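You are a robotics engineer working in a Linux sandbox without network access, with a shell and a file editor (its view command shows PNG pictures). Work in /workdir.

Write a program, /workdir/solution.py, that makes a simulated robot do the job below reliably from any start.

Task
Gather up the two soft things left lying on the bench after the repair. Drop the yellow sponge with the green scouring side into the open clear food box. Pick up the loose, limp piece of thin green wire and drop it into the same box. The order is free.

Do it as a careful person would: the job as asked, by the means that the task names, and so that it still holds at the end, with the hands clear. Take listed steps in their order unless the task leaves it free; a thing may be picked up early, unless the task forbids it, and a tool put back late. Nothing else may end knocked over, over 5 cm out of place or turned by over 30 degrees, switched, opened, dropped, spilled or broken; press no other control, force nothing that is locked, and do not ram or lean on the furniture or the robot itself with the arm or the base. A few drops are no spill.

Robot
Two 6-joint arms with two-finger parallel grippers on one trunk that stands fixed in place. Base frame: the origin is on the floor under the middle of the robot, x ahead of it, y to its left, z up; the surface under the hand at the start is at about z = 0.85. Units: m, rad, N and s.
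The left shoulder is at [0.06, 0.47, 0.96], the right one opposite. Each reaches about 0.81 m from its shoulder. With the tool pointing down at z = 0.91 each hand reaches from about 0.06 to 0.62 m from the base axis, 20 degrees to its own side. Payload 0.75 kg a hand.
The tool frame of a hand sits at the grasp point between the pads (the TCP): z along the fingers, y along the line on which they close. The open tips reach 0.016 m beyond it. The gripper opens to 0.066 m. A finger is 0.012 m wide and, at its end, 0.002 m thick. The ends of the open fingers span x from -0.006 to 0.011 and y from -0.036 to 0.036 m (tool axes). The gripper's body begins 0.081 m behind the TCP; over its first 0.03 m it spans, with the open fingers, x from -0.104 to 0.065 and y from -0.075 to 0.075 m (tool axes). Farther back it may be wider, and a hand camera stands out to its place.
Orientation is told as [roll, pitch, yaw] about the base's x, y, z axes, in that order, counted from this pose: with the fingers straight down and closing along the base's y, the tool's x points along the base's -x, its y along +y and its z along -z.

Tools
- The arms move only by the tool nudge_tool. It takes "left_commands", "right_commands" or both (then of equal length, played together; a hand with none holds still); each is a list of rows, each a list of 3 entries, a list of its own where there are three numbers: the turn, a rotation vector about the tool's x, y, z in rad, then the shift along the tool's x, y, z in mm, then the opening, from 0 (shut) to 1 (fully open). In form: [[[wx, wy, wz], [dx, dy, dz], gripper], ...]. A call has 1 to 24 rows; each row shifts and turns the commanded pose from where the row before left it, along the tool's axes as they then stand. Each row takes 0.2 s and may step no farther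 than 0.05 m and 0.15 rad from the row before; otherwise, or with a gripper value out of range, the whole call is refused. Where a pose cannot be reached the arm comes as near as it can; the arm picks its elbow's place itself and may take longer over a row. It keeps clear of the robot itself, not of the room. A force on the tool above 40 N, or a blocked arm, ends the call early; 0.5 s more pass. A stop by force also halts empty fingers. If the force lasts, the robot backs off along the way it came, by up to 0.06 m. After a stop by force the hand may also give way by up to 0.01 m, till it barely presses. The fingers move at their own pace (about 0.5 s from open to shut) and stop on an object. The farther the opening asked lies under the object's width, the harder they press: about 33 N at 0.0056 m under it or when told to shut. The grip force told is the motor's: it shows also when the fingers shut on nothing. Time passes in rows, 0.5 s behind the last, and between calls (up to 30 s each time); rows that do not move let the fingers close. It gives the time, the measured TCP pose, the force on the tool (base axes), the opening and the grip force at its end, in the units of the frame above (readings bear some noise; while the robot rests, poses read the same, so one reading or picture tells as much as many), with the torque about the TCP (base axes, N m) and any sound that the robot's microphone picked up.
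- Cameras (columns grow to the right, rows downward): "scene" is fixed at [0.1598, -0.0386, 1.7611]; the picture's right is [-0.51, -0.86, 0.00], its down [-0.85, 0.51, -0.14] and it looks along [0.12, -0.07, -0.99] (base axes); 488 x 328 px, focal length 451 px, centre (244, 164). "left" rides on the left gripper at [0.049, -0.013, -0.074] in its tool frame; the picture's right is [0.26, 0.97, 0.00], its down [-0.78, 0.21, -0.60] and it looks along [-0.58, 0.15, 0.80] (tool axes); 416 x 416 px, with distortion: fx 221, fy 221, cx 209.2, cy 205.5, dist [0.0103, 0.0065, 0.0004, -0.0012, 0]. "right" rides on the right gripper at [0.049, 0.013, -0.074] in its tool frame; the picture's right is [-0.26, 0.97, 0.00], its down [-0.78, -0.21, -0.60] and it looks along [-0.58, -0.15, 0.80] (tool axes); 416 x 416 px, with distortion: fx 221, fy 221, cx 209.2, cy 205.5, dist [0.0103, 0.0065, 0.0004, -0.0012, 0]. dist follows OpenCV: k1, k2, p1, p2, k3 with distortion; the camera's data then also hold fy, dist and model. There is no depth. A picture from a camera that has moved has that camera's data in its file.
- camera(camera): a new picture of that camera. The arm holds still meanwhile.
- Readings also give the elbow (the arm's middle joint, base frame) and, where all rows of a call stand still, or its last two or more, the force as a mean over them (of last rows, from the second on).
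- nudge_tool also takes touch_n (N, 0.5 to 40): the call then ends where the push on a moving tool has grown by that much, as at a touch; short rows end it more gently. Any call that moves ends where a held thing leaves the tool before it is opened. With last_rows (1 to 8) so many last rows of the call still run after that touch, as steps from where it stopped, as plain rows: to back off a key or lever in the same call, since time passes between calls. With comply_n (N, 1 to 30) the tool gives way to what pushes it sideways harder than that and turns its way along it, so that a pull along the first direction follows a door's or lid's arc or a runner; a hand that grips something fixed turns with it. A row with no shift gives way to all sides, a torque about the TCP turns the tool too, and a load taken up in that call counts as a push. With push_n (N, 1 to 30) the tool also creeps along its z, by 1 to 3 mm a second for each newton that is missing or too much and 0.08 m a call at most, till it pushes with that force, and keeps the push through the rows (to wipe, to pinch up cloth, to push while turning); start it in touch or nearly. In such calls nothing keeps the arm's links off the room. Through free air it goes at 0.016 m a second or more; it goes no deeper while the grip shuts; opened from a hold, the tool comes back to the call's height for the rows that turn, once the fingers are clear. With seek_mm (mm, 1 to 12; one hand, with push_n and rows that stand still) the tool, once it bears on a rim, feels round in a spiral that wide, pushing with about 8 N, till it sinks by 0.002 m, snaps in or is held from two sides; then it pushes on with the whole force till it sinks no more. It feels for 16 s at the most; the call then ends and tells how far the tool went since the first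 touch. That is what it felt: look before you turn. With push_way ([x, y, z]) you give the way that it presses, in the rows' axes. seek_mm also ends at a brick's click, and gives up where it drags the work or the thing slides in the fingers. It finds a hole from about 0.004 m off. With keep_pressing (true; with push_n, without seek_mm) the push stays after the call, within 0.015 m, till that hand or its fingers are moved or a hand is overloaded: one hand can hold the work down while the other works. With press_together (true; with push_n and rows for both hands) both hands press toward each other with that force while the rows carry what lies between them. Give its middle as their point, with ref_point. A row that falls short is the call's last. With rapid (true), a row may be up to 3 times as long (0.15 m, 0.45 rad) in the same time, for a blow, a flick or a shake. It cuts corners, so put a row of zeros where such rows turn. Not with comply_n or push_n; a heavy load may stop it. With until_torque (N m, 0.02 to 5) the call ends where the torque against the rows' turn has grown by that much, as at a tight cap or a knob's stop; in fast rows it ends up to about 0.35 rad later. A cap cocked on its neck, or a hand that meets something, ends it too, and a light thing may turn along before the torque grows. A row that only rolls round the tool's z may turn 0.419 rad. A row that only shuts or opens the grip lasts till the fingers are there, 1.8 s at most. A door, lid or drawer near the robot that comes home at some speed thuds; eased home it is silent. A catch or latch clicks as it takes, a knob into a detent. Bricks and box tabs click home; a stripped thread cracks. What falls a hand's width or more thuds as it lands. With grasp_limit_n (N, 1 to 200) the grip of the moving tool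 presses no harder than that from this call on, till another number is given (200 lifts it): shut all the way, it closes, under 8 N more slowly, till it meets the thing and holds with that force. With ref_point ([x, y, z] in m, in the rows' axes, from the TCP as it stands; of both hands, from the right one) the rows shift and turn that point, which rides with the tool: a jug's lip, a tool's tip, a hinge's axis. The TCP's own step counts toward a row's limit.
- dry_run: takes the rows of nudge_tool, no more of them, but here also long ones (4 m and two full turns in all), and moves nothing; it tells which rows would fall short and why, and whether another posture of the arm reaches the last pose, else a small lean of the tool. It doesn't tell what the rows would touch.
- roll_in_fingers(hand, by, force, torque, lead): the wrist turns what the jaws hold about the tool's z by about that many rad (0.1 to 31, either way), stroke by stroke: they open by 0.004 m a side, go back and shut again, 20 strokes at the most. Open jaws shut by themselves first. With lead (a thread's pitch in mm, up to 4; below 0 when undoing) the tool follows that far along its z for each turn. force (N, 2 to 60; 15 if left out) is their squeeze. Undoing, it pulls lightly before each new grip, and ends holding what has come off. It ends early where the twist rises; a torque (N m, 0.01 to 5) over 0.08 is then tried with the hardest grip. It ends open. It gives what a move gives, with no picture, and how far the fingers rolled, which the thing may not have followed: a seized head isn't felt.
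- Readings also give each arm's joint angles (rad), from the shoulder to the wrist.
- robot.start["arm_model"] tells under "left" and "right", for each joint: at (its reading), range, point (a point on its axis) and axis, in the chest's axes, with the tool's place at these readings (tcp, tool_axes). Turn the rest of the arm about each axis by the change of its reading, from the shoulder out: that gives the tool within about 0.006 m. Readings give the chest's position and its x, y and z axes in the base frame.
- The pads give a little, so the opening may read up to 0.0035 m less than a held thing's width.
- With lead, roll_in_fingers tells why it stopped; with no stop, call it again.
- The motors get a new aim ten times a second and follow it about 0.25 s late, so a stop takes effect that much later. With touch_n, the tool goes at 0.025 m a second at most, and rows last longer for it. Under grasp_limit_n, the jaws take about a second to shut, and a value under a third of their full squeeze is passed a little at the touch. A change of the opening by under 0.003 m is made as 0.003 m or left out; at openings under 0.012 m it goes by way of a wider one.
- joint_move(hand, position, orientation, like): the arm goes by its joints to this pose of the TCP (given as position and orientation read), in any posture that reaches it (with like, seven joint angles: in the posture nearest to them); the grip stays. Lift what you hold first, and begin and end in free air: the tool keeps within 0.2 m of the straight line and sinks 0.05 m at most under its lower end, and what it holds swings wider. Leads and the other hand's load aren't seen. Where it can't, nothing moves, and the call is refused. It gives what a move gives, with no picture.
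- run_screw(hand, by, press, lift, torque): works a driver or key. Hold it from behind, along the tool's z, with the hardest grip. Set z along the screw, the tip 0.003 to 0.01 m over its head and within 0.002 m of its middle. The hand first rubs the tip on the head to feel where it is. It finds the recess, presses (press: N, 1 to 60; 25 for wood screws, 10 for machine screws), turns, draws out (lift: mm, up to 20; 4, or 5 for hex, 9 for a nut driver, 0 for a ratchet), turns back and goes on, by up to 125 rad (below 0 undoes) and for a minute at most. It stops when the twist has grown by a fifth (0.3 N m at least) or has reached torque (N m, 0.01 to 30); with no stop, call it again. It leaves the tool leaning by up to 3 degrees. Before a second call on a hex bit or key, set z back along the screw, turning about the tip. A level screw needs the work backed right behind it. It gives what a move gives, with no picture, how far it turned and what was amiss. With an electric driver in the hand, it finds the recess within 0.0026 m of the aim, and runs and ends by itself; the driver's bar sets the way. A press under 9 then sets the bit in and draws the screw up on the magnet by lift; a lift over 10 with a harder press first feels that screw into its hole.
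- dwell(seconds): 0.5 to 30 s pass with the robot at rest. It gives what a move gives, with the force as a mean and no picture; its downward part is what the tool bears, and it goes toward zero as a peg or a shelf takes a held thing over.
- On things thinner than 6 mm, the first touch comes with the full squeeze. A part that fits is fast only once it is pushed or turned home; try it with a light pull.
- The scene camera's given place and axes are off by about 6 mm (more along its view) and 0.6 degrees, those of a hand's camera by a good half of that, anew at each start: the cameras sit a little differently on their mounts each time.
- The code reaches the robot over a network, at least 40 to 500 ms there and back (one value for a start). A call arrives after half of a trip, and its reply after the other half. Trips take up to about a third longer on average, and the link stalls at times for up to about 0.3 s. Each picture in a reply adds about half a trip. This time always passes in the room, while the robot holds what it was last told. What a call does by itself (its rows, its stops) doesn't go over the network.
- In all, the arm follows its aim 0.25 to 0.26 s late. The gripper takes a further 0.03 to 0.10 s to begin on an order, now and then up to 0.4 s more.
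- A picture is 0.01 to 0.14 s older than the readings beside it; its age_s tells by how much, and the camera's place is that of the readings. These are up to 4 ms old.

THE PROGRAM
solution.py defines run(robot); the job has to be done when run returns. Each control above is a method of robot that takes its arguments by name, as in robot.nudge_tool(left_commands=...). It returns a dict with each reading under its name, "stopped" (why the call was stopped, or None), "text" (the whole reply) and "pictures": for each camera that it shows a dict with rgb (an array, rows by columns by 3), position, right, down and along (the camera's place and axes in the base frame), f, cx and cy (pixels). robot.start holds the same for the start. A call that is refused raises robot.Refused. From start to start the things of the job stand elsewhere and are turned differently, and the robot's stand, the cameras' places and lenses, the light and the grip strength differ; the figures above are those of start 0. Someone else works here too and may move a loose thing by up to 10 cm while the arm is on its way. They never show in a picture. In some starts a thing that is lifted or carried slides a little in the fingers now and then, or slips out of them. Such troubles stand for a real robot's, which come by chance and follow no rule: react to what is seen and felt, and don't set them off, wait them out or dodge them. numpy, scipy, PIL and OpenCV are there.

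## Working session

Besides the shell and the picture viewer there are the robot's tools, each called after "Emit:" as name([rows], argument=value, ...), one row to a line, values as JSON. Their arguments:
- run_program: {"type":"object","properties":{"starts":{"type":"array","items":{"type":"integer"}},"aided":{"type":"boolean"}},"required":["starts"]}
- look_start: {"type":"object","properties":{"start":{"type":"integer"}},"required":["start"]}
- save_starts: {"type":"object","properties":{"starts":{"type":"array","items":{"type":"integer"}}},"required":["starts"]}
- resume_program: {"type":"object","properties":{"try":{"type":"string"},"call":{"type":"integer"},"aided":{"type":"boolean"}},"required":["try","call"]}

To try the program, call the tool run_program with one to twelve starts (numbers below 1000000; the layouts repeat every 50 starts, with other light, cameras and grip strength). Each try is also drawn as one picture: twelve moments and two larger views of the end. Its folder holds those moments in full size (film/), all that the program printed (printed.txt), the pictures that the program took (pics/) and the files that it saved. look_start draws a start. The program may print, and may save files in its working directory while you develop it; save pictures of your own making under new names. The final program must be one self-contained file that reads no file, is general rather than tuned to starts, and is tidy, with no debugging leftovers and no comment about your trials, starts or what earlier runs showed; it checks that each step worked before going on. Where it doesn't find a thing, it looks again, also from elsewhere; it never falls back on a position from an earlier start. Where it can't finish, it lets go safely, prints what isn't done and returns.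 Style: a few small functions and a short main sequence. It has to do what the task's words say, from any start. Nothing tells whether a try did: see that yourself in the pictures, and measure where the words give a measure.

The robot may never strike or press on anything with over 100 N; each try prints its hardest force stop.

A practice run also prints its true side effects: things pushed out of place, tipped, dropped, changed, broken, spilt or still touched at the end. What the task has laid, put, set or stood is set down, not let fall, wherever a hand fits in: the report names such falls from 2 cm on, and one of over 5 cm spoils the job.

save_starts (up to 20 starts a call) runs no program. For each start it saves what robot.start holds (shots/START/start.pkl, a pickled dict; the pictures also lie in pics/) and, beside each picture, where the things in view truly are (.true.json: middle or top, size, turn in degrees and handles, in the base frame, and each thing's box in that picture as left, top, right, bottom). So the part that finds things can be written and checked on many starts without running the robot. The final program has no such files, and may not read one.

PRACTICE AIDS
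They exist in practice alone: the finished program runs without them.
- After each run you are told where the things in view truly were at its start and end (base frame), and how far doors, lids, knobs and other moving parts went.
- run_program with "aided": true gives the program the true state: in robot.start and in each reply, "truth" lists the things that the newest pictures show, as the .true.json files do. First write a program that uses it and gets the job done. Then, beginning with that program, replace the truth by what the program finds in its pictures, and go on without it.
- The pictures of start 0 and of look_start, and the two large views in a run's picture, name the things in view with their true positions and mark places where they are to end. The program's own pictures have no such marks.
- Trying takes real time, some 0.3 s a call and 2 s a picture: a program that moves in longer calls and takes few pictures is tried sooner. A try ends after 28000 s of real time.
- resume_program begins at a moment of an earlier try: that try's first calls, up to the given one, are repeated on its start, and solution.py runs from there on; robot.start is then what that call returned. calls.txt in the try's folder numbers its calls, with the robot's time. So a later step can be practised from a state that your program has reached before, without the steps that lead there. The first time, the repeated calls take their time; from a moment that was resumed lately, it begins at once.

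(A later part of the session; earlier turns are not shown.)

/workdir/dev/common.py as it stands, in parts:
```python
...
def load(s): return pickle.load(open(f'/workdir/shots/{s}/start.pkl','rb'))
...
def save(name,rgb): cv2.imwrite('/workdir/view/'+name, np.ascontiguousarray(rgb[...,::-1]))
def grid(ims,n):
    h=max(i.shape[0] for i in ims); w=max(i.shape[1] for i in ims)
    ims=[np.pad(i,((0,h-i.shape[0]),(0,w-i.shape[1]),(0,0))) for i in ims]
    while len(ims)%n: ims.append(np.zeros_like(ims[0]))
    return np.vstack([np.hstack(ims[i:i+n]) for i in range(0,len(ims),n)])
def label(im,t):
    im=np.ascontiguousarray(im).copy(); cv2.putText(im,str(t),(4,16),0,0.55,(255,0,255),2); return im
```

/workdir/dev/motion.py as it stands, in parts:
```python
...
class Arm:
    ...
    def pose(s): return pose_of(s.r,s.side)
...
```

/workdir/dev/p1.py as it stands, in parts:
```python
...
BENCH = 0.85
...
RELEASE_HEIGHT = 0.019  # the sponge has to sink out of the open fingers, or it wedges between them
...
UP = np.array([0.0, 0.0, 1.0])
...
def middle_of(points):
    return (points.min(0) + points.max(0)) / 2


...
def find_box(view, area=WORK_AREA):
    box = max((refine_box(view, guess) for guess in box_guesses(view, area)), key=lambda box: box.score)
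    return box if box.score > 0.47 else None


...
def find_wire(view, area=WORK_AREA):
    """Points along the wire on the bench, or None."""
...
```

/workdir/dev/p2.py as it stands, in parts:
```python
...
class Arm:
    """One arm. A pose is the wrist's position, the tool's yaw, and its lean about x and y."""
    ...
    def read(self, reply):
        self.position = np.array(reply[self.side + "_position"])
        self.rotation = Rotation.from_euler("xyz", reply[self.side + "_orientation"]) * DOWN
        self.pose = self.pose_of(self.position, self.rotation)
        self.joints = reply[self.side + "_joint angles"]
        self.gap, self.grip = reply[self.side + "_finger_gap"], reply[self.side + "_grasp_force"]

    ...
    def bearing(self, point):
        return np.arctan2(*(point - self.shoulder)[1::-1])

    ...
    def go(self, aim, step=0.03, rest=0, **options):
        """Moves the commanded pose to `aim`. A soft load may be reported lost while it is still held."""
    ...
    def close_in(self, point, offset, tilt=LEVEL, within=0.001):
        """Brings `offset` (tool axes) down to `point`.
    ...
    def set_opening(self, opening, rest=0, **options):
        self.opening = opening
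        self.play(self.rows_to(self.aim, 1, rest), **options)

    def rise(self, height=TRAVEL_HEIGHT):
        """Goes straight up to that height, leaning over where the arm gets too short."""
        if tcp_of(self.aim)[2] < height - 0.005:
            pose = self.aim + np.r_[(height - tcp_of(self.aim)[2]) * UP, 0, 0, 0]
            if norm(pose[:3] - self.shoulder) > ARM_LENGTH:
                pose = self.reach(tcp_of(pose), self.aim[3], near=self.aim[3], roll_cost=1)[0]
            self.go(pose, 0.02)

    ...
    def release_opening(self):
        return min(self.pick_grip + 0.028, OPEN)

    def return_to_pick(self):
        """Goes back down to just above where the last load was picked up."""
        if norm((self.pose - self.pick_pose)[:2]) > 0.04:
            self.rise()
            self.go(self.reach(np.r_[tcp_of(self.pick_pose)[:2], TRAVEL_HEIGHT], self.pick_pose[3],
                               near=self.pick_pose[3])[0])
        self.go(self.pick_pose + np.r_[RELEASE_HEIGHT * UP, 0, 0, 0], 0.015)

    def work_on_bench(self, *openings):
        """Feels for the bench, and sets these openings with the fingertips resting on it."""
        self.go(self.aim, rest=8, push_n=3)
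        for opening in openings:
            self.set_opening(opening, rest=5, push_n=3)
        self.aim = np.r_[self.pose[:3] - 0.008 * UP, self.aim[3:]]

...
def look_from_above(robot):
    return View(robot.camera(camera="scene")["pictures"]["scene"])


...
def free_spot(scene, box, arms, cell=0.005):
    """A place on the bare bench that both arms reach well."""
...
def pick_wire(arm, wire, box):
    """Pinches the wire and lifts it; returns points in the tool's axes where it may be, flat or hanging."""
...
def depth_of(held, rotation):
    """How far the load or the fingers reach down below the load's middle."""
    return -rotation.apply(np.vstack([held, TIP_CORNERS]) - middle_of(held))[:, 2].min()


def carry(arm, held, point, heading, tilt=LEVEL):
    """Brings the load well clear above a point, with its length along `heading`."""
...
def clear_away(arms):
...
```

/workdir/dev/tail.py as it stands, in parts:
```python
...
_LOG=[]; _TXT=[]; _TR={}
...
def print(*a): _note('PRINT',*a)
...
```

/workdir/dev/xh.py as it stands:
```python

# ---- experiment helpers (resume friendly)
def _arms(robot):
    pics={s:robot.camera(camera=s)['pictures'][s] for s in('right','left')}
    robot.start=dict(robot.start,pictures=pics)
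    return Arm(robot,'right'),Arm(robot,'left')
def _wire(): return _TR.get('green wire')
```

```bash
cd /workdir; for r in 034_start50 034_start54 034_start59 034_start66 034_start73; do echo $r $(grep "PIC.*colour_at_tips" runs/$r/notes.txt | awk '{print $3":"substr($5,16,4)}' | head -20); done; sed -n '/work_on_bench<pick_wire/,$p' runs/034_start59/notes.txt | cut -c1-130 | head -n 90
```

```text
034_start50 5:pick 7:load 8:load 9:load 10:load 11:load 17:pick 21:load 30:load
034_start54 4:pick 5:load 10:pick 11:load 12:load 13:load 14:load 15:load 16:load 17:load 18:load 19:load 20:load 21:load 22:load 23:load 28:pick 29:load 35:pick 37:load
034_start59 4:pick 5:load 6:load 7:load 8:load 9:load 10:load 11:load 12:load 13:load 14:load 15:load 16:load 17:load 18:load 19:load 24:pick 25:load 31:pick 33:load
034_start66 4:pick 5:load 6:load 7:load 8:load 9:load 10:load 11:load 12:load 13:load 14:load 15:load 16:load 17:load 22:pick 23:load 24:load 25:load 26:load 27:load
034_start73 5:pick 7:load 8:load 9:load 15:pick 17:load 28:load
14 t19.0 r work_on_bench<pick_wire [ 562.2 -106.1  869.1] [  0 -18  41] Fz 7.2 gap 0.0159 0.2  
15 t21.4 r set_opening<work_on_bench [ 567.2 -107.7  869.4] [  0 -18  40] Fz 8.4 gap 0.0 21.2  
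      TRUE green wire (0.567, -0.12, 0.853) 0.856
16 t23.6 r rise<pick_wire [ 566.5 -104.2  959.5] [ -2 -22  39] Fz -9.3 gap 0.0 21.1  
      TRUE green wire (0.569, -0.116, 0.939) 0.94
17 PIC 4 right colour_at_tips<pick_wire
      TRUE green wire (0.569, -0.116, 0.939) 0.941
     colour_at_tips [ True  True]
     free_spot [410. -35. 850.]
18 t27.3 r carry<set_down [393.5 -40.7 970.7] [  0  -3 118] Fz -8.9 gap 0.0 22.1  
      TRUE green wire (0.404, -0.052, 0.949) 0.956
19 t28.7 r close_in<set_down [392.4 -41.7 920.8] [  1  -3 118] Fz 1.5 gap 0.0 22.0  
      TRUE green wire (0.402, -0.053, 0.899) 0.906
20 t29.5 r close_in<set_down [394.1 -41.5 915.8] [  0  -2 118] Fz 2.2 gap 0.0 21.5  
      TRUE green wire (0.405, -0.053, 0.894) 0.901
21 t30.3 r close_in<set_down [393.8 -41.8 910.1] [  0  -2 118] Fz 3.5 gap 0.0 20.9  
      TRUE green wire (0.404, -0.053, 0.889) 0.896
22 t31.7 r set_opening<set_down [394.3 -42.3 910.2] [  0  -2 118] Fz -1.6 gap 0.0281 0.1  
      TRUE green wire (0.417, -0.044, 0.883) 0.894
23 t33.1 r rise<empty_hand [394.3 -42.2 970.5] [ -1  -1 118] Fz -9.3 gap 0.0281 0.0  
      TRUE green wire (0.419, -0.044, 0.944) 0.955
24 PIC 5 right colour_at_tips<load_clings
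      TRUE green wire (0.419, -0.044, 0.945) 0.955
     colour_at_tips [ True False]
25 t34.6 r load_clings<empty_hand [461.2 -41.  986.6] [-18   8 118] Fz -2.6 gap 0.0281 0.1  
      TRUE green wire (0.493, -0.042, 0.969) 0.98
26 PIC 6 right colour_at_tips<load_clings
     colour_at_tips [ True False]
27 t36.1 r load_clings<empty_hand [397.3 -40.4 974.1] [ -2  -1 118] Fz 4.1 gap 0.0281 0.0  
      TRUE green wire (0.422, -0.042, 0.948) 0.958
28 t39.4 r return_to_pick<empty_hand [ 561.9 -105.   988.8] [  0 -24  40] Fz -6.1 gap 0.0281 0.1  
      TRUE green wire (0.562, -0.116, 0.965) 0.994
29 t41.8 r return_to_pick<empty_hand [ 562.4 -104.7  883.7] [  0 -17  40] Fz -2.5 gap 0.0281 0.1  
      TRUE green wire (0.56, -0.119, 0.867) 0.89
30 t44.1 r work_on_bench<empty_hand [ 568.5 -100.5  869.5] [  0 -17  40] Fz 6.5 gap 0.0278 0.1  
      TRUE green wire (0.568, -0.116, 0.86) 0.876
31 t46.1 r set_opening<work_on_bench [ 572.2 -102.8  869.3] [  0 -17  40] Fz 12.8 gap 0.0 24.3  
      TRUE green wire (0.568, -0.111, 0.863) 0.878
32 t48.1 r set_opening<work_on_bench [569.  -97.9 869.4] [  0 -18  40] Fz 8.2 gap 0.0278 0.0  
      TRUE green wire (0.57, -0.114, 0.862) 0.878
33 t50.5 r rise<empty_hand [569.1 -98.6 967.4] [  0 -24  39] Fz -8.6 gap 0.0281 0.1  
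      TRUE green wire (0.569, -0.108, 0.939) 0.97
34 PIC 7 right colour_at_tips<load_clings
      TRUE green wire (0.57, -0.108, 0.94) 0.97
     colour_at_tips [ True False]
35 t52.0 r load_clings<empty_hand [ 625.7  -98.4 1007.8] [-16 -39  48] Fz -6.9 gap 0.0281 0.0  
      TRUE green wire (0.635, -0.108, 0.98) 1.009
36 PIC 8 right colour_at_tips<load_clings
      TRUE green wire (0.636, -0.108, 0.981) 1.009
     colour_at_tips [ True False]
37 t53.5 r load_clings<empty_hand [572.2 -98.  977.1] [  0 -26  39] Fz 4.5 gap 0.0281 0.0  
      TRUE green wire (0.573, -0.107, 0.949) 0.98
38 t56.1 r return_to_pick<empty_hand [ 563.5 -108.   891.3] [  0 -17  40] Fz -1.6 gap 0.0281 0.1  
      TRUE green wire (0.559, -0.121, 0.874) 0.903
39 t58.5 r work_on_bench<empty_hand [ 568.9 -104.5  869.2] [  0 -17  40] Fz 1.2 gap 0.0281 0.0  
      TRUE green wire (0.57, -0.121, 0.861) 0.878
40 t61.3 r set_opening<work_on_bench [ 574.1 -102.7  869.1] [  0 -17  40] Fz 11.6 gap 0.0 24.4  
      TRUE green wire (0.57, -0.112, 0.864) 0.879
41 t63.3 r set_opening<work_on_bench [569.7 -96.8 869.4] [  1 -17  40] Fz 9.9 gap 0.0274 0.1  
      TRUE green wire (0.571, -0.114, 0.862) 0.883
42 t65.8 r rise<empty_hand [ 571.7 -101.1  969.4] [  0 -25  39] Fz -9.3 gap 0.0281 0.0  
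      TRUE green wire (0.572, -0.11, 0.941) 0.972
43 PIC 9 right colour_at_tips<load_clings
      TRUE green wire (0.572, -0.11, 0.942) 0.973
     colour_at_tips [ True False]
44 t67.3 r load_clings<empty_hand [ 628.2 -100.1 1005.9] [-16 -40  48] Fz -1.9 gap 0.0281 0.1  
      TRUE green wire (0.637, -0.11, 0.978) 1.005
45 PIC 10 right colour_at_tips<load_clings
      TRUE green wire (0.638, -0.109, 0.979) 1.006
     colour_at_tips [ True False]
46 t68.8 r load_clings<empty_hand [ 574.  -101.4  975.3] [  0 -26  39] Fz 1.6 gap 0.0281 0.0  
      TRUE green wire (0.574, -0.111, 0.947) 0.979
47 t71.2 r return_to_pick<empty_hand [ 566.4 -112.5  896.6] [  0 -17  40] Fz 1.7 gap 0.0281 0.2  
      TRUE green wire (0.561, -0.125, 0.879) 0.912
48 t73.6 r work_on_bench<empty_hand [ 570.9 -109.8  869.7] [  0 -17  40] Fz 2.1 gap 0.0281 0.0  
      TRUE green wire (0.571, -0.126, 0.861) 0.885
49 t76.8 r set_opening<work_on_bench [ 574.9 -107.1  869.2] [  0 -17  40] Fz 9.3 gap 0.0 24.9  
      TRUE green wire (0.569, -0.115, 0.864) 0.882
50 t78.8 r set_opening<work_on_bench [ 570.1 -100.5  869.1] [  1 -17  41] Fz 9.6 gap 0.0274 0.1  
      TRUE green wire (0.571, -0.117, 0.862) 0.883
51 t81.2 r rise<empty_hand [ 577.9 -108.6  960.2] [ -3 -24  39] Fz -10.1 gap 0.0281 0.0  
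      TRUE green wire (0.577, -0.12, 0.935) 0.971
52 PIC 11 right colour_at_tips<load_clings
     colour_at_tips [ True False]
53 t82.8 r load_clings<empty_hand [ 633.7 -106.4  997.6] [-18 -38  48] Fz -6.0 gap 0.0281 0.1  
      TRUE green wire (0.64, -0.118, 0.972) 1.004
54 PIC 12 right colour_at_tips<load_clings
      TRUE green wire (0.641, -0.118, 0.973) 1.005
     colour_at_tips [ True  True]
55 t84.3 r load_clings<empty_hand [ 579.2 -106.8  966.9] [ -3 -25  39] Fz -3.1 gap 0.0281 0.0  
```

```bash
cd /workdir/dev; cat > cl.py <<'E'
import sys; from common import *
ims=[]
for a in sys.argv[1:]:
    run,idx=a.split(':'); log=pickle.load(open(f'/workdir/runs/{run}/log.pkl','rb'))
    for i in map(int,idx.split(',')):
        im=log[i]['pic']['rgb'][60:260,110:310]; im=(255*(im/255)**0.6).astype(np.uint8)
        ims.append(label(cv2.resize(im,None,fx=1.5,fy=1.5,interpolation=cv2.INTER_CUBIC),f'{run[-2:]} {i} {log[i]["who"][15:19]}'))
save('a.png',grid(ims,5))
E
python3 cl.py 034_start50:5,7,9 034_start73:5,7 034_start54:10,11,13,17,21 034_start59:4,5,7,11,17 034_start66:4,5,9,22,23
```

```text
(no output)
```

View /workdir/view/a.png

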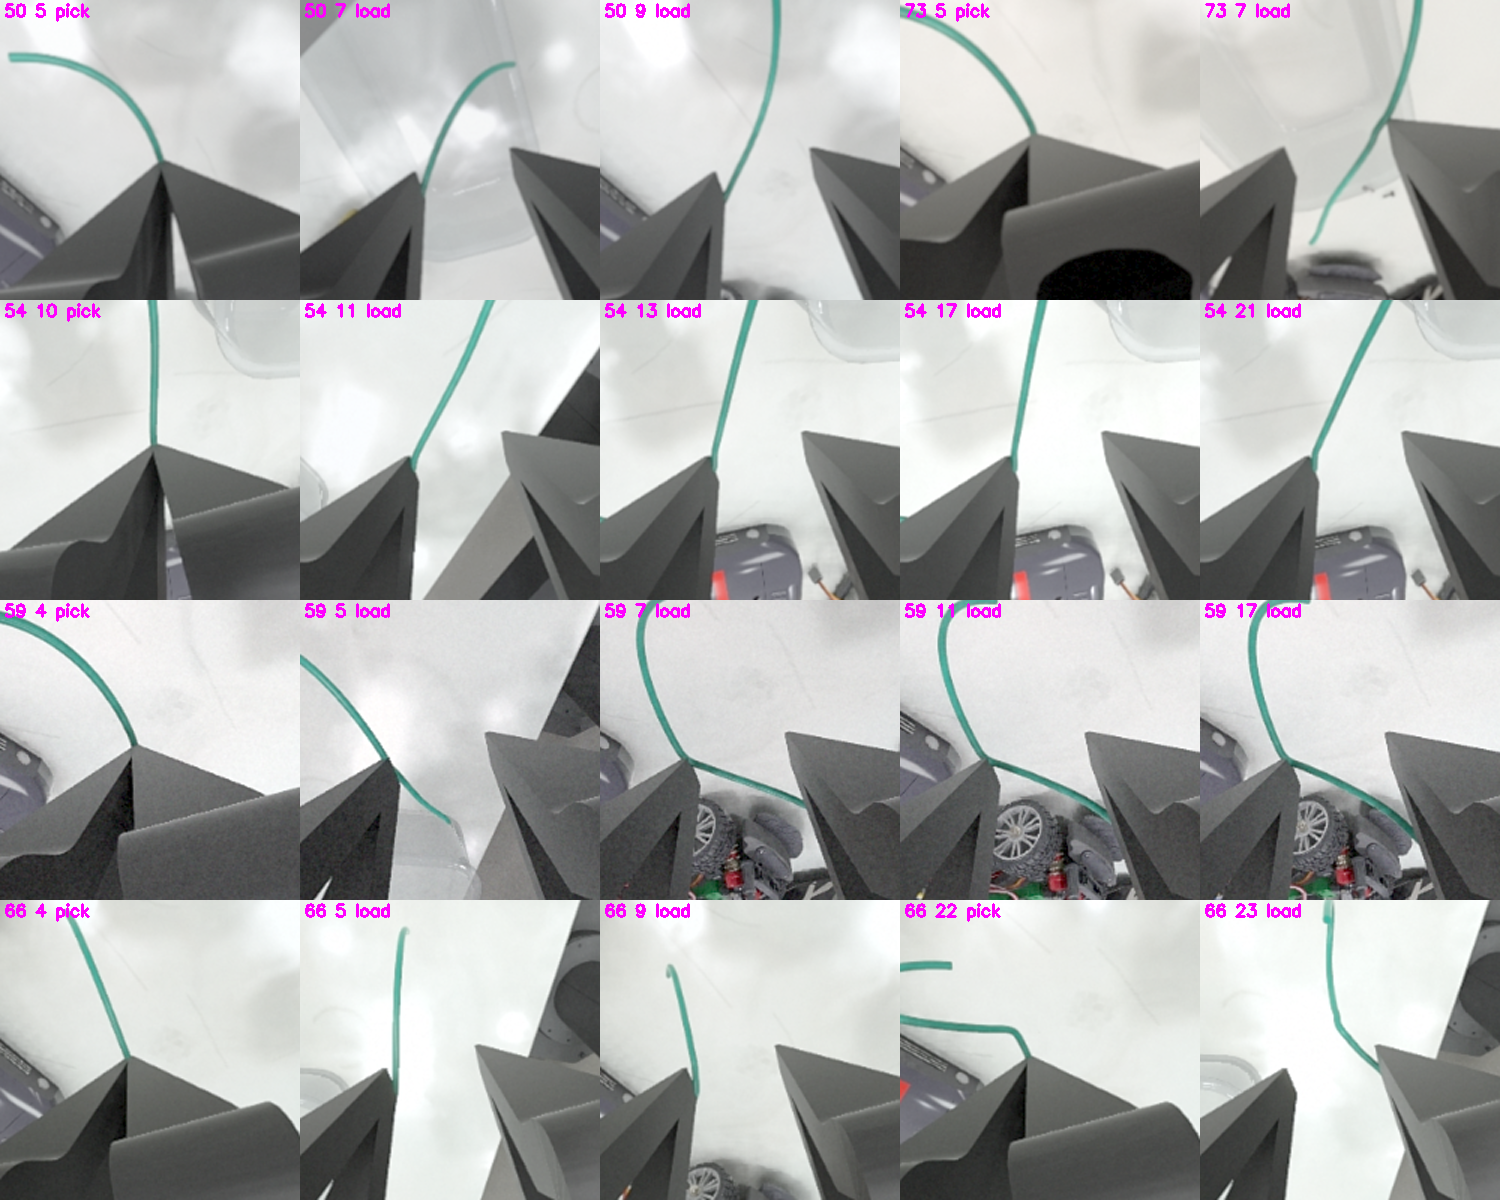

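```bash
cd /workdir/dev; cat > wp.py <<'E'
import sys,glob,re
rows=[]
for f in sorted(sum([glob.glob(f'/workdir/runs/{r}_*/notes.txt') for r in sys.argv[1:]],[])):
    L=open(f).read().split('\n'); k=0
    for i,l in enumerate(L):
        if 'work_on_bench<pick_wire' in l:
            k+=1
            j=next(j for j in range(i+1,len(L)) if 'set_opening' in L[j])
            a=[list(map(float,x.split())) for x in re.findall(r'\[([-\d. ]+)\]',l)[:2]]; b=[list(map(float,x.split())) for x in re.findall(r'\[([-\d. ]+)\]',L[j])[:2]]
            grip=L[j].split('gap')[1].split()[:2]; gap0=l.split('gap')[1].split()[:2]
            res='?'; t0=float(L[j].split()[1][1:]); t=t0; first=True; n=0
            for m in L[j+1:]:
                if 'missed the wire' in m: res='MISS'; break
                if first and ('set_opening<drop_in' in m or 'set_opening<set_down' in m): t=float(m.split()[1][1:]); first=False; res='ok'
                if 'work_on_bench<empty' in m: n+=1; res=f'CLING{n}'
                if 'look_at' in m: break
            print(f.split('/')[3][4:],k,l.split()[2],a[1],'slide',[round(y-x,1) for x,y in zip(a[0],b[0])],'Fz',l.split('Fz')[1].split()[0],L[j].split('Fz')[1].split()[0],gap0,grip,f'held {t-t0:.0f}s',res)
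E
python3 wp.py 030 031 032 033 034
```

```text
start0 1 r [1.0, 0.0, 42.0] slide [2.6, -3.4, -0.1] Fz 13.3 10.1 ['0.0161', '0.1'] ['0.0', '28.8'] held 16s ok
start17 1 r [-1.0, -7.0, 46.0] slide [-2.8, 4.0, -0.2] Fz 9.3 7.3 ['0.016', '0.0'] ['0.0008', '23.9'] held 12s ok
start17 2 l [-1.0, -19.0, -42.0] slide [2.7, -0.4, -0.2] Fz 9.9 8.4 ['0.016', '0.8'] ['0.0', '19.1'] held 12s ok
start25 1 r [-4.0, -8.0, 41.0] slide [-1.1, 2.0, -1.0] Fz 11.1 8.1 ['0.0158', '0.1'] ['0.0', '26.2'] held 16s CLING3
start25 2 r [-2.0, -9.0, 41.0] slide [-1.4, 2.6, -0.6] Fz 8.1 6.4 ['0.016', '0.1'] ['0.0', '27.6'] held 15s ok
start4 1 r [1.0, -15.0, 43.0] slide [2.9, -1.1, -0.1] Fz 6.1 10.6 ['0.0161', '0.4'] ['0.0', '20.4'] held 12s ok
start4 2 l [-7.0, -10.0, 5.0] slide [0.4, 0.9, -0.9] Fz 11.1 10.7 ['0.0172', '2.0'] ['0.0004', '24.0'] held 12s CLING1
start4 3 l [12.0, -12.0, -135.0] slide [-0.2, -0.6, -2.0] Fz 11.3 8.5 ['0.0169', '2.2'] ['0.0', '22.4'] held 13s ok
start53 1 r [-1.0, 0.0, 43.0] slide [-3.4, 3.2, -0.4] Fz 11.2 5.7 ['0.0159', '0.1'] ['0.0006', '21.9'] held 14s ok
start9 1 r [0.0, -17.0, 38.0] slide [1.4, -0.5, -0.1] Fz 6.5 9.9 ['0.0158', '0.1'] ['0.0', '26.1'] held 13s ok
start9 2 l [-5.0, -16.0, -15.0] slide [2.2, -0.7, -0.4] Fz 7.5 7.6 ['0.0164', '0.9'] ['0.0', '24.3'] held 14s ok
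start51 1 r [0.0, 0.0, 44.0] slide [3.4, -4.3, 0.0] Fz 13.1 8.2 ['0.0155', '0.1'] ['0.0007', '23.6'] held 13s ok
start52 1 r [-3.0, -15.0, 41.0] slide [-0.1, 4.1, -0.2] Fz 9.3 9.3 ['0.0161', '0.3'] ['0.0', '24.9'] held 0s MISS
start52 2 r [3.0, -13.0, 24.0] slide [3.2, -2.0, -0.7] Fz 9.3 9.9 ['0.0161', '0.7'] ['0.0', '25.9'] held 13s ok
start55 1 r [1.0, -1.0, 39.0] slide [3.1, -3.5, 0.3] Fz 12.3 8.7 ['0.0161', '0.1'] ['0.0', '25.9'] held 14s ok
start56 1 r [0.0, -8.0, 43.0] slide [-1.9, 3.4, -0.2] Fz 10.7 7.2 ['0.0159', '0.1'] ['0.0', '28.4'] held 16s ok
start57 1 r [-1.0, -4.0, 41.0] slide [-2.1, 2.7, -0.1] Fz 10.7 8.5 ['0.0158', '0.1'] ['0.0', '28.8'] held 13s CLING2
start57 2 r [-1.0, -7.0, 32.0] slide [-2.7, 4.9, 0.1] Fz 15.6 7.8 ['0.0155', '0.0'] ['0.0', '30.1'] held 13s ok
start58 1 r [2.0, -8.0, 37.0] slide [3.4, -2.7, -0.2] Fz 8.7 11.2 ['0.0156', '0.1'] ['0.0', '23.6'] held 13s ok
start60 1 r [-1.0, -4.0, 39.0] slide [0.2, 1.8, -0.3] Fz 7.8 9.2 ['0.0155', '0.0'] ['0.0', '28.3'] held 15s ok
start61 1 r [0.0, 0.0, 43.0] slide [-3.7, 4.7, 0.1] Fz 11.9 11.8 ['0.0157', '0.4'] ['0.0', '26.7'] held 12s ok
start62 1 r [2.0, 1.0, 41.0] slide [0.6, -0.1, -0.8] Fz 12.9 6.7 ['0.016', '0.1'] ['0.0', '27.6'] held 0s ?
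start63 1 r [0.0, 0.0, 40.0] slide [-3.0, 3.8, -0.2] Fz 11.2 10.4 ['0.0155', '0.0'] ['0.0', '22.6'] held 14s ok
start64 1 r [-1.0, 0.0, 40.0] slide [0.6, 0.5, -0.1] Fz 9.2 4.0 ['0.0158', '0.2'] ['0.0', '25.4'] held 15s ok
start65 1 r [-2.0, -5.0, 44.0] slide [-2.6, 3.6, -0.2] Fz 12.9 8.9 ['0.0157', '0.0'] ['0.0006', '22.4'] held 14s ok
start50 1 r [0.0, 0.0, 45.0] slide [1.5, -1.4, 0.2] Fz 8.0 7.5 ['0.0159', '0.0'] ['0.0', '28.6'] held 15s CLING2
start50 2 r [1.0, 0.0, 23.0] slide [0.7, -1.0, -0.3] Fz 11.5 7.1 ['0.0162', '0.3'] ['0.0', '26.0'] held 21s ok
start54 1 r [0.0, -15.0, 43.0] slide [4.0, -2.0, -0.1] Fz 6.4 7.2 ['0.0163', '0.1'] ['0.0', '17.5'] held 0s MISS
start54 2 r [8.0, -12.0, -15.0] slide [1.1, 0.5, -0.9] Fz 10.9 7.6 ['0.0171', '2.1'] ['0.0', '20.2'] held 16s CLING6
start54 3 r [-11.0, -2.0, 127.0] slide [0.2, -0.2, -1.4] Fz 9.0 8.1 ['0.0171', '2.9'] ['0.0008', '24.7'] held 13s ok
start54 4 l [-3.0, -19.0, -30.0] slide [3.5, -0.6, -0.4] Fz 7.2 10.1 ['0.0163', '0.5'] ['0.0008', '24.4'] held 16s ok
start59 1 r [0.0, -18.0, 41.0] slide [5.0, -1.6, 0.3] Fz 7.2 8.4 ['0.0159', '0.2'] ['0.0', '21.2'] held 10s CLING7
start59 2 r [-16.0, -10.0, 114.0] slide [1.4, 1.1, -2.4] Fz 11.1 8.8 ['0.017', '2.7'] ['0.0', '24.7'] held 10s ok
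start59 3 l [5.0, -22.0, -95.0] slide [-0.8, -1.1, -0.6] Fz 7.6 8.6 ['0.0163', '0.2'] ['0.0', '23.0'] held 14s ok
start62 1 r [2.0, 1.0, 43.0] slide [-0.8, 0.8, -0.5] Fz 10.5 7.6 ['0.0158', '0.0'] ['0.0', '25.7'] held 20s ok
start66 1 r [-1.0, -2.0, 42.0] slide [-2.7, 1.1, -0.6] Fz 8.5 -1.4 ['0.0162', '0.1'] ['0.0', '27.9'] held 13s CLING6
start66 2 r [-4.0, -6.0, 31.0] slide [-1.5, 2.7, -1.0] Fz 10.1 9.5 ['0.0159', '0.1'] ['0.0', '28.4'] held 12s CLING2
start66 3 r [-3.0, -7.0, 64.0] slide [-0.9, 0.9, -0.8] Fz 8.4 8.4 ['0.0161', '1.3'] ['0.0', '28.4'] held 12s CLING1
start66 4 r [-3.0, -9.0, 50.0] slide [-0.7, 1.2, -0.4] Fz 12.4 7.5 ['0.0157', '0.0'] ['0.0', '25.5'] held 13s ok
start66 5 r [3.0, -12.0, -12.0] slide [0.8, -1.1, -0.3] Fz 7.4 4.1 ['0.0163', '2.1'] ['0.0', '28.9'] held 14s ok
start66 6 l [5.0, -25.0, -79.0] slide [-0.9, -2.9, -0.7] Fz 5.6 8.1 ['0.0163', '0.1'] ['0.0', '23.2'] held 0s MISS
start66 7 l [4.0, -24.0, -76.0] slide [-0.9, -3.3, -0.5] Fz 5.6 8.3 ['0.0156', '0.0'] ['0.0', '25.7'] held 15s ok
start67 1 r [-1.0, -7.0, 43.0] slide [-2.5, 3.7, -0.2] Fz 9.0 8.0 ['0.0159', '0.1'] ['0.0003', '33.2'] held 13s ok
start67 2 l [0.0, -16.0, -52.0] slide [-2.6, -3.1, 0.3] Fz 9.4 8.0 ['0.0156', '0.0'] ['0.0', '27.6'] held 14s ok
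start68 1 r [2.0, 0.0, 43.0] slide [0.8, -0.4, -0.7] Fz 12.2 6.4 ['0.0158', '0.0'] ['0.0005', '26.1'] held 16s ok
start69 1 r [1.0, 0.0, 40.0] slide [1.0, -1.5, 0.3] Fz 9.5 9.3 ['0.0158', '0.0'] ['0.0', '27.0'] held 11s ok
start69 2 l [1.0, -6.0, -96.0] slide [1.1, -0.5, -0.1] Fz 12.7 14.2 ['0.0155', '0.0'] ['0.0', '26.7'] held 13s ok
start70 1 r [-1.0, 0.0, 37.0] slide [-2.6, 3.4, -0.4] Fz 10.2 10.7 ['0.016', '0.2'] ['0.0008', '22.2'] held 11s ok
start70 2 l [1.0, 1.0, -88.0] slide [-1.2, -0.2, -0.3] Fz 5.2 4.9 ['0.016', '0.0'] ['0.0011', '21.8'] held 13s ok
start71 1 r [0.0, 0.0, 38.0] slide [-2.6, 3.4, 0.0] Fz 13.2 9.1 ['0.0163', '0.1'] ['0.0', '26.5'] held 14s ok
start72 1 r [-2.0, -7.0, 46.0] slide [-3.4, 4.9, -0.3] Fz 14.0 8.3 ['0.016', '0.0'] ['0.0', '25.8'] held 13s ok
start73 1 r [0.0, -8.0, 42.0] slide [2.8, -2.4, -0.2] Fz 8.8 13.0 ['0.0157', '0.1'] ['0.0', '25.1'] held 14s CLING1
start73 2 r [2.0, -10.0, 22.0] slide [2.5, -2.9, -0.7] Fz 10.2 9.6 ['0.0157', '0.4'] ['0.0', '28.9'] held 11s ok
```

```bash
cd /workdir/runs; for d in 01* 02[0-4]*; do echo "$d: $(grep -h '^VARIANTS\|^ORDER' $d/solution.py | tr '\n' ' ' | cut -c1-150) $( [ -f $d/res.txt ] && echo res $(wc -l < $d/res.txt) miss $(grep -c MISS $d/res.txt) stuck $(grep -c STUCK $d/res.txt))"; done | cut -c1-220
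```

```text
010_start4:  
011_start1:  res 1 miss 0 stuck 1
011_start12:  res 1 miss 1 stuck 0
011_start2:  res 1 miss 0 stuck 0
011_start4:  res 1 miss 0 stuck 0
011_start7:  res 1 miss 0 stuck 0
011_start9:  
012_start0:  
012_start7:  
013_start1:  res 1 miss 0 stuck 0
013_start4:  res 1 miss 0 stuck 0
013_start9:  
014_start0:  
014_start4:  
014_start53:  
015_start0:  
016_start0:  
016_start16:  
016_start17:  
016_start2:  
016_start22:  
016_start25:  
016_start4:  
016_start9:  
017_start0:  
018_start0: VARIANTS={'A':(0.02,[0.0015]),'B':(0.014,[0.0046,0.0014])} ORDER='AB'*10  res 4 miss 0 stuck 1
018_start1: VARIANTS={'A':(0.02,[0.0015]),'B':(0.014,[0.0046,0.0014])} ORDER='AB'*10  res 20 miss 1 stuck 0
018_start10: VARIANTS={'A':(0.02,[0.0015]),'B':(0.014,[0.0046,0.0014])} ORDER='AB'*10  res 20 miss 0 stuck 0
018_start3: VARIANTS={'A':(0.02,[0.0015]),'B':(0.014,[0.0046,0.0014])} ORDER='AB'*10  res 7 miss 1 stuck 1
018_start5: VARIANTS={'A':(0.02,[0.0015]),'B':(0.014,[0.0046,0.0014])} ORDER='AB'*10  res 20 miss 3 stuck 0
018_start6: VARIANTS={'A':(0.02,[0.0015]),'B':(0.014,[0.0046,0.0014])} ORDER='AB'*10  res 20 miss 0 stuck 0
018_start7: VARIANTS={'A':(0.02,[0.0015]),'B':(0.014,[0.0046,0.0014])} ORDER='AB'*10  res 8 miss 1 stuck 1
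018_start8: VARIANTS={'A':(0.02,[0.0015]),'B':(0.014,[0.0046,0.0014])} ORDER='AB'*10  res 20 miss 0 stuck 0
019_start6:  res 13 miss 0 stuck 0
020_start0:  
021_start3:  
022_start7:  
023_start0:  
024_start4:  
```

```bash
cd /workdir/runs; cat 019_start6/res.txt; for s in 0 3 7 5; do echo == $s; cat 018_start$s/res.txt | cut -c1-150; done; cat ../dev/x1.py; cat 011_start*/res.txt 013*/res.txt
```

```text
1.4 {}: 1.8/4(1.0) | 1.8/3(1.0) 1.8/3(1.1) 1.8/3(1.0) 1.8/3(1.1) | 1.8/3(0.8) 1.8/3(0.7) 1.8/3(0.8) | 1.8/3(2.1)
1.4 {}: 1.4/4(1.9) | 1.4/4(1.1) 1.4/4(1.1) 1.4/4(1.0) 1.4/4(1.1) | 1.4/4(0.9) 1.4/4(0.8) 1.4/4(0.8) | 1.4/4(2.1)
1.4 {'push_n': 3}: 0.0/30(1.7) | 0.0/30(1.1) 1.8/2(1.1) 1.8/2(1.0) 1.8/2(1.1) | 1.8/2(0.7) 1.8/2(0.8) 1.8/2(0.7) | 1.8/2(2.2)
1.4 {'push_n': 3}: 2.1/1(1.7) | 0.0/25(1.0) 2.1/1(1.1) 0.0/25(1.0) 2.1/0(1.1) | 1.8/9(1.3) 0.0/19(1.3) 2.1/0(1.3) | 2.0/2(2.1)
1.7 {}: 2.1/1(5.5) | 2.1/1(1.1) 2.1/1(1.1) 2.1/2(1.0) 2.1/1(1.1) | 2.1/1(0.7) 2.1/1(0.8) 2.1/1(0.7) | 2.1/1(2.2)
1.7 {}: 2.2/0(5.5) | 2.2/0(1.1) 2.2/1(1.1) 2.2/0(1.0) 2.2/0(1.2) | 2.2/1(0.7) 2.2/1(0.8) 2.2/0(0.8) | 2.2/0(2.1)
2.0 {}: 2.3/0(1.5) | 2.3/0(1.1) 2.3/0(1.1) 2.3/0(1.0) 2.3/0(1.1) | 2.3/0(0.7) 2.3/0(0.8) 2.3/0(0.7) | 2.3/0(2.2)
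0 {}: 0.0/25(0.9) | 0.0/25(1.1) 0.0/25(1.0) 0.0/25(1.1) 0.0/25(1.0) | 0.0/25(0.8) 0.0/26(0.9) 0.0/25(0.7) | 0.0/25(2.2)
0 {'grasp_limit_n': 3}: 1.7/5(1.3) | 1.7/4(1.0) 1.7/5(1.1) 1.7/5(1.0) 1.7/6(1.1) | 1.7/5(0.7) 1.7/5(1.0) 1.7/6(0.7) | 1.7/5(2.2)
0 {'grasp_limit_n': 3}: 0.0/24(1.1) | 0.0/24(1.1) 0.0/24(1.0) 0.0/24(1.1) 0.0/24(1.1) | 0.0/24(0.7) 0.0/24(0.8) 0.0/24(0.7) | 0.0/24(2.2)
0 {'grasp_limit_n': 6}: 0.0/14(1.2) | 0.0/15(1.1) 0.0/14(1.0) 0.0/14(1.1) 0.0/14(1.1) | 0.0/14(0.7) 0.0/14(0.7) 0.0/14(0.8) | 0.0/14(2.2)
1.4 {'grasp_limit_n': 3}: 2.0/0(1.5) | 2.0/0(1.1) 2.0/0(1.0) 2.0/0(1.1) 2.0/0(1.0) | 2.0/0(0.8) 2.0/0(0.7) 2.0/0(0.8) | 2.0/0(2.2)
1.4 {'grasp_limit_n': 3}: 2.0/0(1.7) | 2.0/0(1.1) 2.0/0(1.0) 2.0/0(1.1) 2.0/0(1.0) | 2.0/0(0.8) 2.0/0(0.7) 2.0/0(0.8) | 2.0/0(2.2)
== 0
A 5 2.2/7.3>0.0/26.4 [0 0]
B 12 1.7/3.7>1.7/3.4 [1 0]
A 19 2.0/2.7>2.0/1.3 [0 0]
B 26 STUCK 3.1/2.2>2.0/1.1 [-1 -1]
== 3
A 5 2.3/0.7>2.1/1.1 [0 0]
B 12 1.6/2.5>1.8/2.8 [0 0]
A 19 1.8/3.2>1.8/2.6 [0 0]
B 26 1.8/3.3>1.8/3.2 [1 1]
A 33 1.8/1.6>1.8/2.5 [ 0 -1]
B 40 MISS 0.0/26.7>2.1/0.0 [0 0]
A 47 STUCK 3.0/1.5>2.1/0.5 [1 1]
== 7
A 5 2.8/1.1>2.0/2.2 [ 3 -2]
B 12 2.0/2.8>2.0/3.0 [ 1 -2]
A 19 2.5/1.6>1.7/2.9 [ 2 -3]
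B 26 2.0/3.9>1.7/4.3 [ 4 -4]
A 33 2.0/2.5>2.0/1.7 [ 1 -5]
B 40 MISS 2.2/0.3>2.2/0.1 [ 2 -2]
A 47 1.7/3.8>1.7/3.2 [ 2 -2]
B 54 STUCK 0.0/30.0>2.2/0.2 [ 2 -3]
== 5
A 5 2.0/1.9>2.0/1.8 [0 0]
B 12 2.0/3.4>1.8/2.8 [-1  0]
A 19 MISS 2.3/0.6>2.0/0.0 [ 0 -1]
B 26 2.0/1.0>2.0/1.0 [0 0]
A 33 1.8/3.6>1.6/3.1 [0 0]
B 40 1.8/1.2>2.0/2.0 [-1  0]
A 47 MISS 2.7/2.6>2.3/0.1 [0 0]
B 54 2.0/2.2>2.0/1.8 [ 0 -1]
A 61 2.0/3.1>1.8/2.4 [0 0]
B 68 2.0/3.1>1.8/2.7 [0 0]
A 75 MISS 0.0/23.3>1.1/0.2 [0 0]
B 82 2.2/0.9>1.8/3.0 [-1  0]
A 89 2.3/2.2>2.0/1.2 [ 0 -1]
B 96 0.0/25.4>2.5/2.0 [0 0]
A 103 2.3/0.7>1.1/19.3 [1 0]
B 110 0.0/25.3>1.6/3.1 [0 0]
A 117 2.0/2.7>1.8/2.9 [0 0]
B 124 2.2/0.2>0.0/22.1 [ 0 -1]
A 131 2.2/1.2>2.0/1.3 [1 0]
B 138 2.0/3.3>1.8/3.0 [ 0 -1]
def _run(robot):
    arm,_=_arms(robot); out=[]
    spot=np.r_[0.42,-0.42,BENCH]; yaw=0.2; arm.opening=0.03
    def free(name):
        arm.look(); ok=_wire()[0][2]<0.858; out.append(name+('=FREE' if ok else '')); return ok
    def land(roll=0,pitch=0,push=3):
        R=turn(yaw)*Rotation.from_euler('xy',[roll,pitch])*DOWN
        low=R.apply(np.array([[x,y*arm.opening/2,0.016] for x in(-0.005,0.009) for y in(-1,1)]))[:,2].min()
        arm.go(arm.pose_of(spot+(0.06-low)*UP,R)); arm.close_in(spot+(0.012-low)*UP,(0,0,0),within=0.02)
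        arm.go(arm.aim,rest=8,push_n=push)
    def up():
        arm.aim=np.r_[arm.pose[:3]-0.008*UP,arm.aim[3:]]; arm.rise(BENCH+0.11)
    def drag(dx,dy):
        d=arm.rotation.inv().apply(turn(yaw).apply([dx,dy,0]))
        arm.play([[[0,0,0],list(d*125),arm.opening/OPEN]]*8,push_n=5,push_way=list(arm.rotation.inv().apply(-UP)))
    def seq():
        arm.rise(); arm.go(arm.reach(spot+0.11*UP,yaw,FINGER_TIP)[0])
        for k in range(4):
            land(); arm.set_opening(0,push_n=3); arm.set_opening(0.03,push_n=3); up()
            if free('bench'): return
        for p in (0.4,-0.4):
            for dx in (0.03,-0.03):
                arm.opening=0.013; land(pitch=p); drag(dx,0); up()
                if free(f'pitch{p}dx{dx}'): return
        for r in (0.5,-0.5):
            for dy in (0.03,-0.03):
                arm.opening=0.013; land(roll=r); drag(0,dy); up()
                if free(f'roll{r}dy{dy}'): return
    try: seq()
    finally: _print(' '.join(out))
A:held 0.0mm 24N | B:held 1.2mm 16N | C:held 0.0mm 26N | A:held/STUCK 0.0mm 26N
A:held 0.0mm 27N | B:held 1.7mm 3N | C:held 0.0mm 28N | A:held 0.0mm 25N | B:MISS 0.0mm 0N | C:held 0.0mm 27N
A:held 0.0mm 16N | B:held 1.1mm 12N | C:held 0.7mm 22N | A:the right arm stopped short: out of reach | B:); the commanded pose is now the measured one | C:); the commanded pose is now the measured one
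A:held 0.0mm 20N | B:the right arm stopped short: out of reach | C:held 0.0mm 19N | A:held 0.8mm 24N | B:held 0.0mm 21N | C:the right arm stopped short: out of reach
A:held 0.0mm 26N | B:held 0.0mm 27N | C:held 0.0mm 30N | A:held 0.0mm 24N | B:the right arm stopped short: out of reach | C:held 0.0mm 26N
2.9/1.3>1.9/2.4 1d | 1.9/4.9>1.9/3.1 0d | 2.2/2.4>1.9/2.6 0d | 1.9/3.7>1.9/3.5 0d | hort: stopped in row 3 (right hand): the held thing left the tool;  | 2.2/3.7>1.9/2.9 1d | 2.2/2.6>1.9/2.6 1d | 1.9/3.4>1.9/3.0 1d | 1.9/1.7>1.9/1.7 1d | 1.9/4.2>1.9/3.9 1d | 1.9/2.3>1.9/2.7 1d | 1.9/2.5>1.9/2.9 1d
1.7/0.4>0.0/19.9 13d | 1.8/3.2>1.7/3.2 11d | 2.0/3.3>1.9/2.7 11d | 2.8/1.0>1.9/3.0 10d | hort: out of reach | 2.0/0.6>1.8/1.0 15d | 2.3/0.5>2.0/1.1 11d | 1.8/3.4>1.7/2.8 13d | 2.0/2.8>1.9/1.7 14d | 1.8/3.4>1.7/2.8 13d | 1.9/1.9>1.9/1.6 12d | 0.0/21.0>0.0/23.2 14d
```

```bash
cd /workdir/dev; cat build.sh; cat > x5.py <<'E'
VARIANTS={'C':200,'G':10}
ORDER='CGGC'*6
_LIM=[200]
def _wob(self,*openings):
    self.go(self.aim, rest=8, push_n=3)
    for opening in openings:
        self.set_opening(opening, rest=5, push_n=3, grasp_limit_n=_LIM[0])
    _G.append(f"{self.gap*1000:.1f}/{self.grip:.0f}")
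    self.aim = np.r_[self.pose[:3] - 0.008 * UP, self.aim[3:]]
_G=[]
Arm.work_on_bench=_wob
def _run(robot):
    arms=[Arm(robot,'right'),Arm(robot,'left')]; clear_away(arms); arm=arms[0]
    scene=look_from_above(robot); box,wire=find_box(scene),find_wire(scene); out=[]
    spots=[free_spot(scene,box,arms),middle_of(wire)]; errs=0; n=0
    for k,v in enumerate(ORDER):
        _LIM[0]=VARIANTS[v]; _G[:]=[]; i=robot.n
        try:
            if k: wire=np.r_[_wire()[0][:2],BENCH]+np.outer(np.linspace(-.004,.004,5),[np.cos(arm.pose[3]),np.sin(arm.pose[3]),0])
            held=pick_wire(arm,wire,box); lean=np.round(np.degrees(arm.pick_pose[4:])).astype(int)
            _G.append(f"{arm.gap*1000:.1f}/{arm.grip:.0f}")
            spot=spots[n%2]; n+=1
            carry(arm, held, spot + 0.06 * UP, arm.bearing(spot))
            arm.close_in(spot + (depth_of(held, arm.rotation) + RELEASE_HEIGHT) * UP, middle_of(held), within=0.006)
            _G.append(f"{arm.gap*1000:.1f}/{arm.grip:.0f}"); lost=_wire()[0][2]<0.858
            arm.set_opening(arm.release_opening(), rest=2)
            arm.rise(); stuck=0
            while _wire()[0][2]>0.885 and stuck<10:
                stuck+=1; _LIM[0]=200
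                arm.return_to_pick(); arm.work_on_bench(0,0.028); arm.rise()
            out.append(f"{v} {i} {lean} {'LOST ' if lost else ''}{f'STUCK{stuck} ' if stuck else ''}{'>'.join(_G[:3])}")
            if stuck==10: break
        except Setback as e:
            out.append(f"{v} {i} {'MISS' if 'missed' in str(e) else 'ERR'} {'>'.join(_G)} "+str(e)[:90]); arm.set_opening(0.028); arm.rise(); errs+=1
            if errs>6: break
    open('res.txt','w').write('\n'.join(out)+'\n'); _LOG[:]=_LOG[:200]
E
sh build.sh "xh.py x5.py"
```

```text
cd /workdir/dev; cat p1.py p2.py > core.py; if [ "$1" = final ]; then cp core.py ../solution.py; else cat core.py tail.py $1 > ../solution.py; fi; python3 -c "import sys; sys.path.insert(0,'/workdir'); import solution"
```

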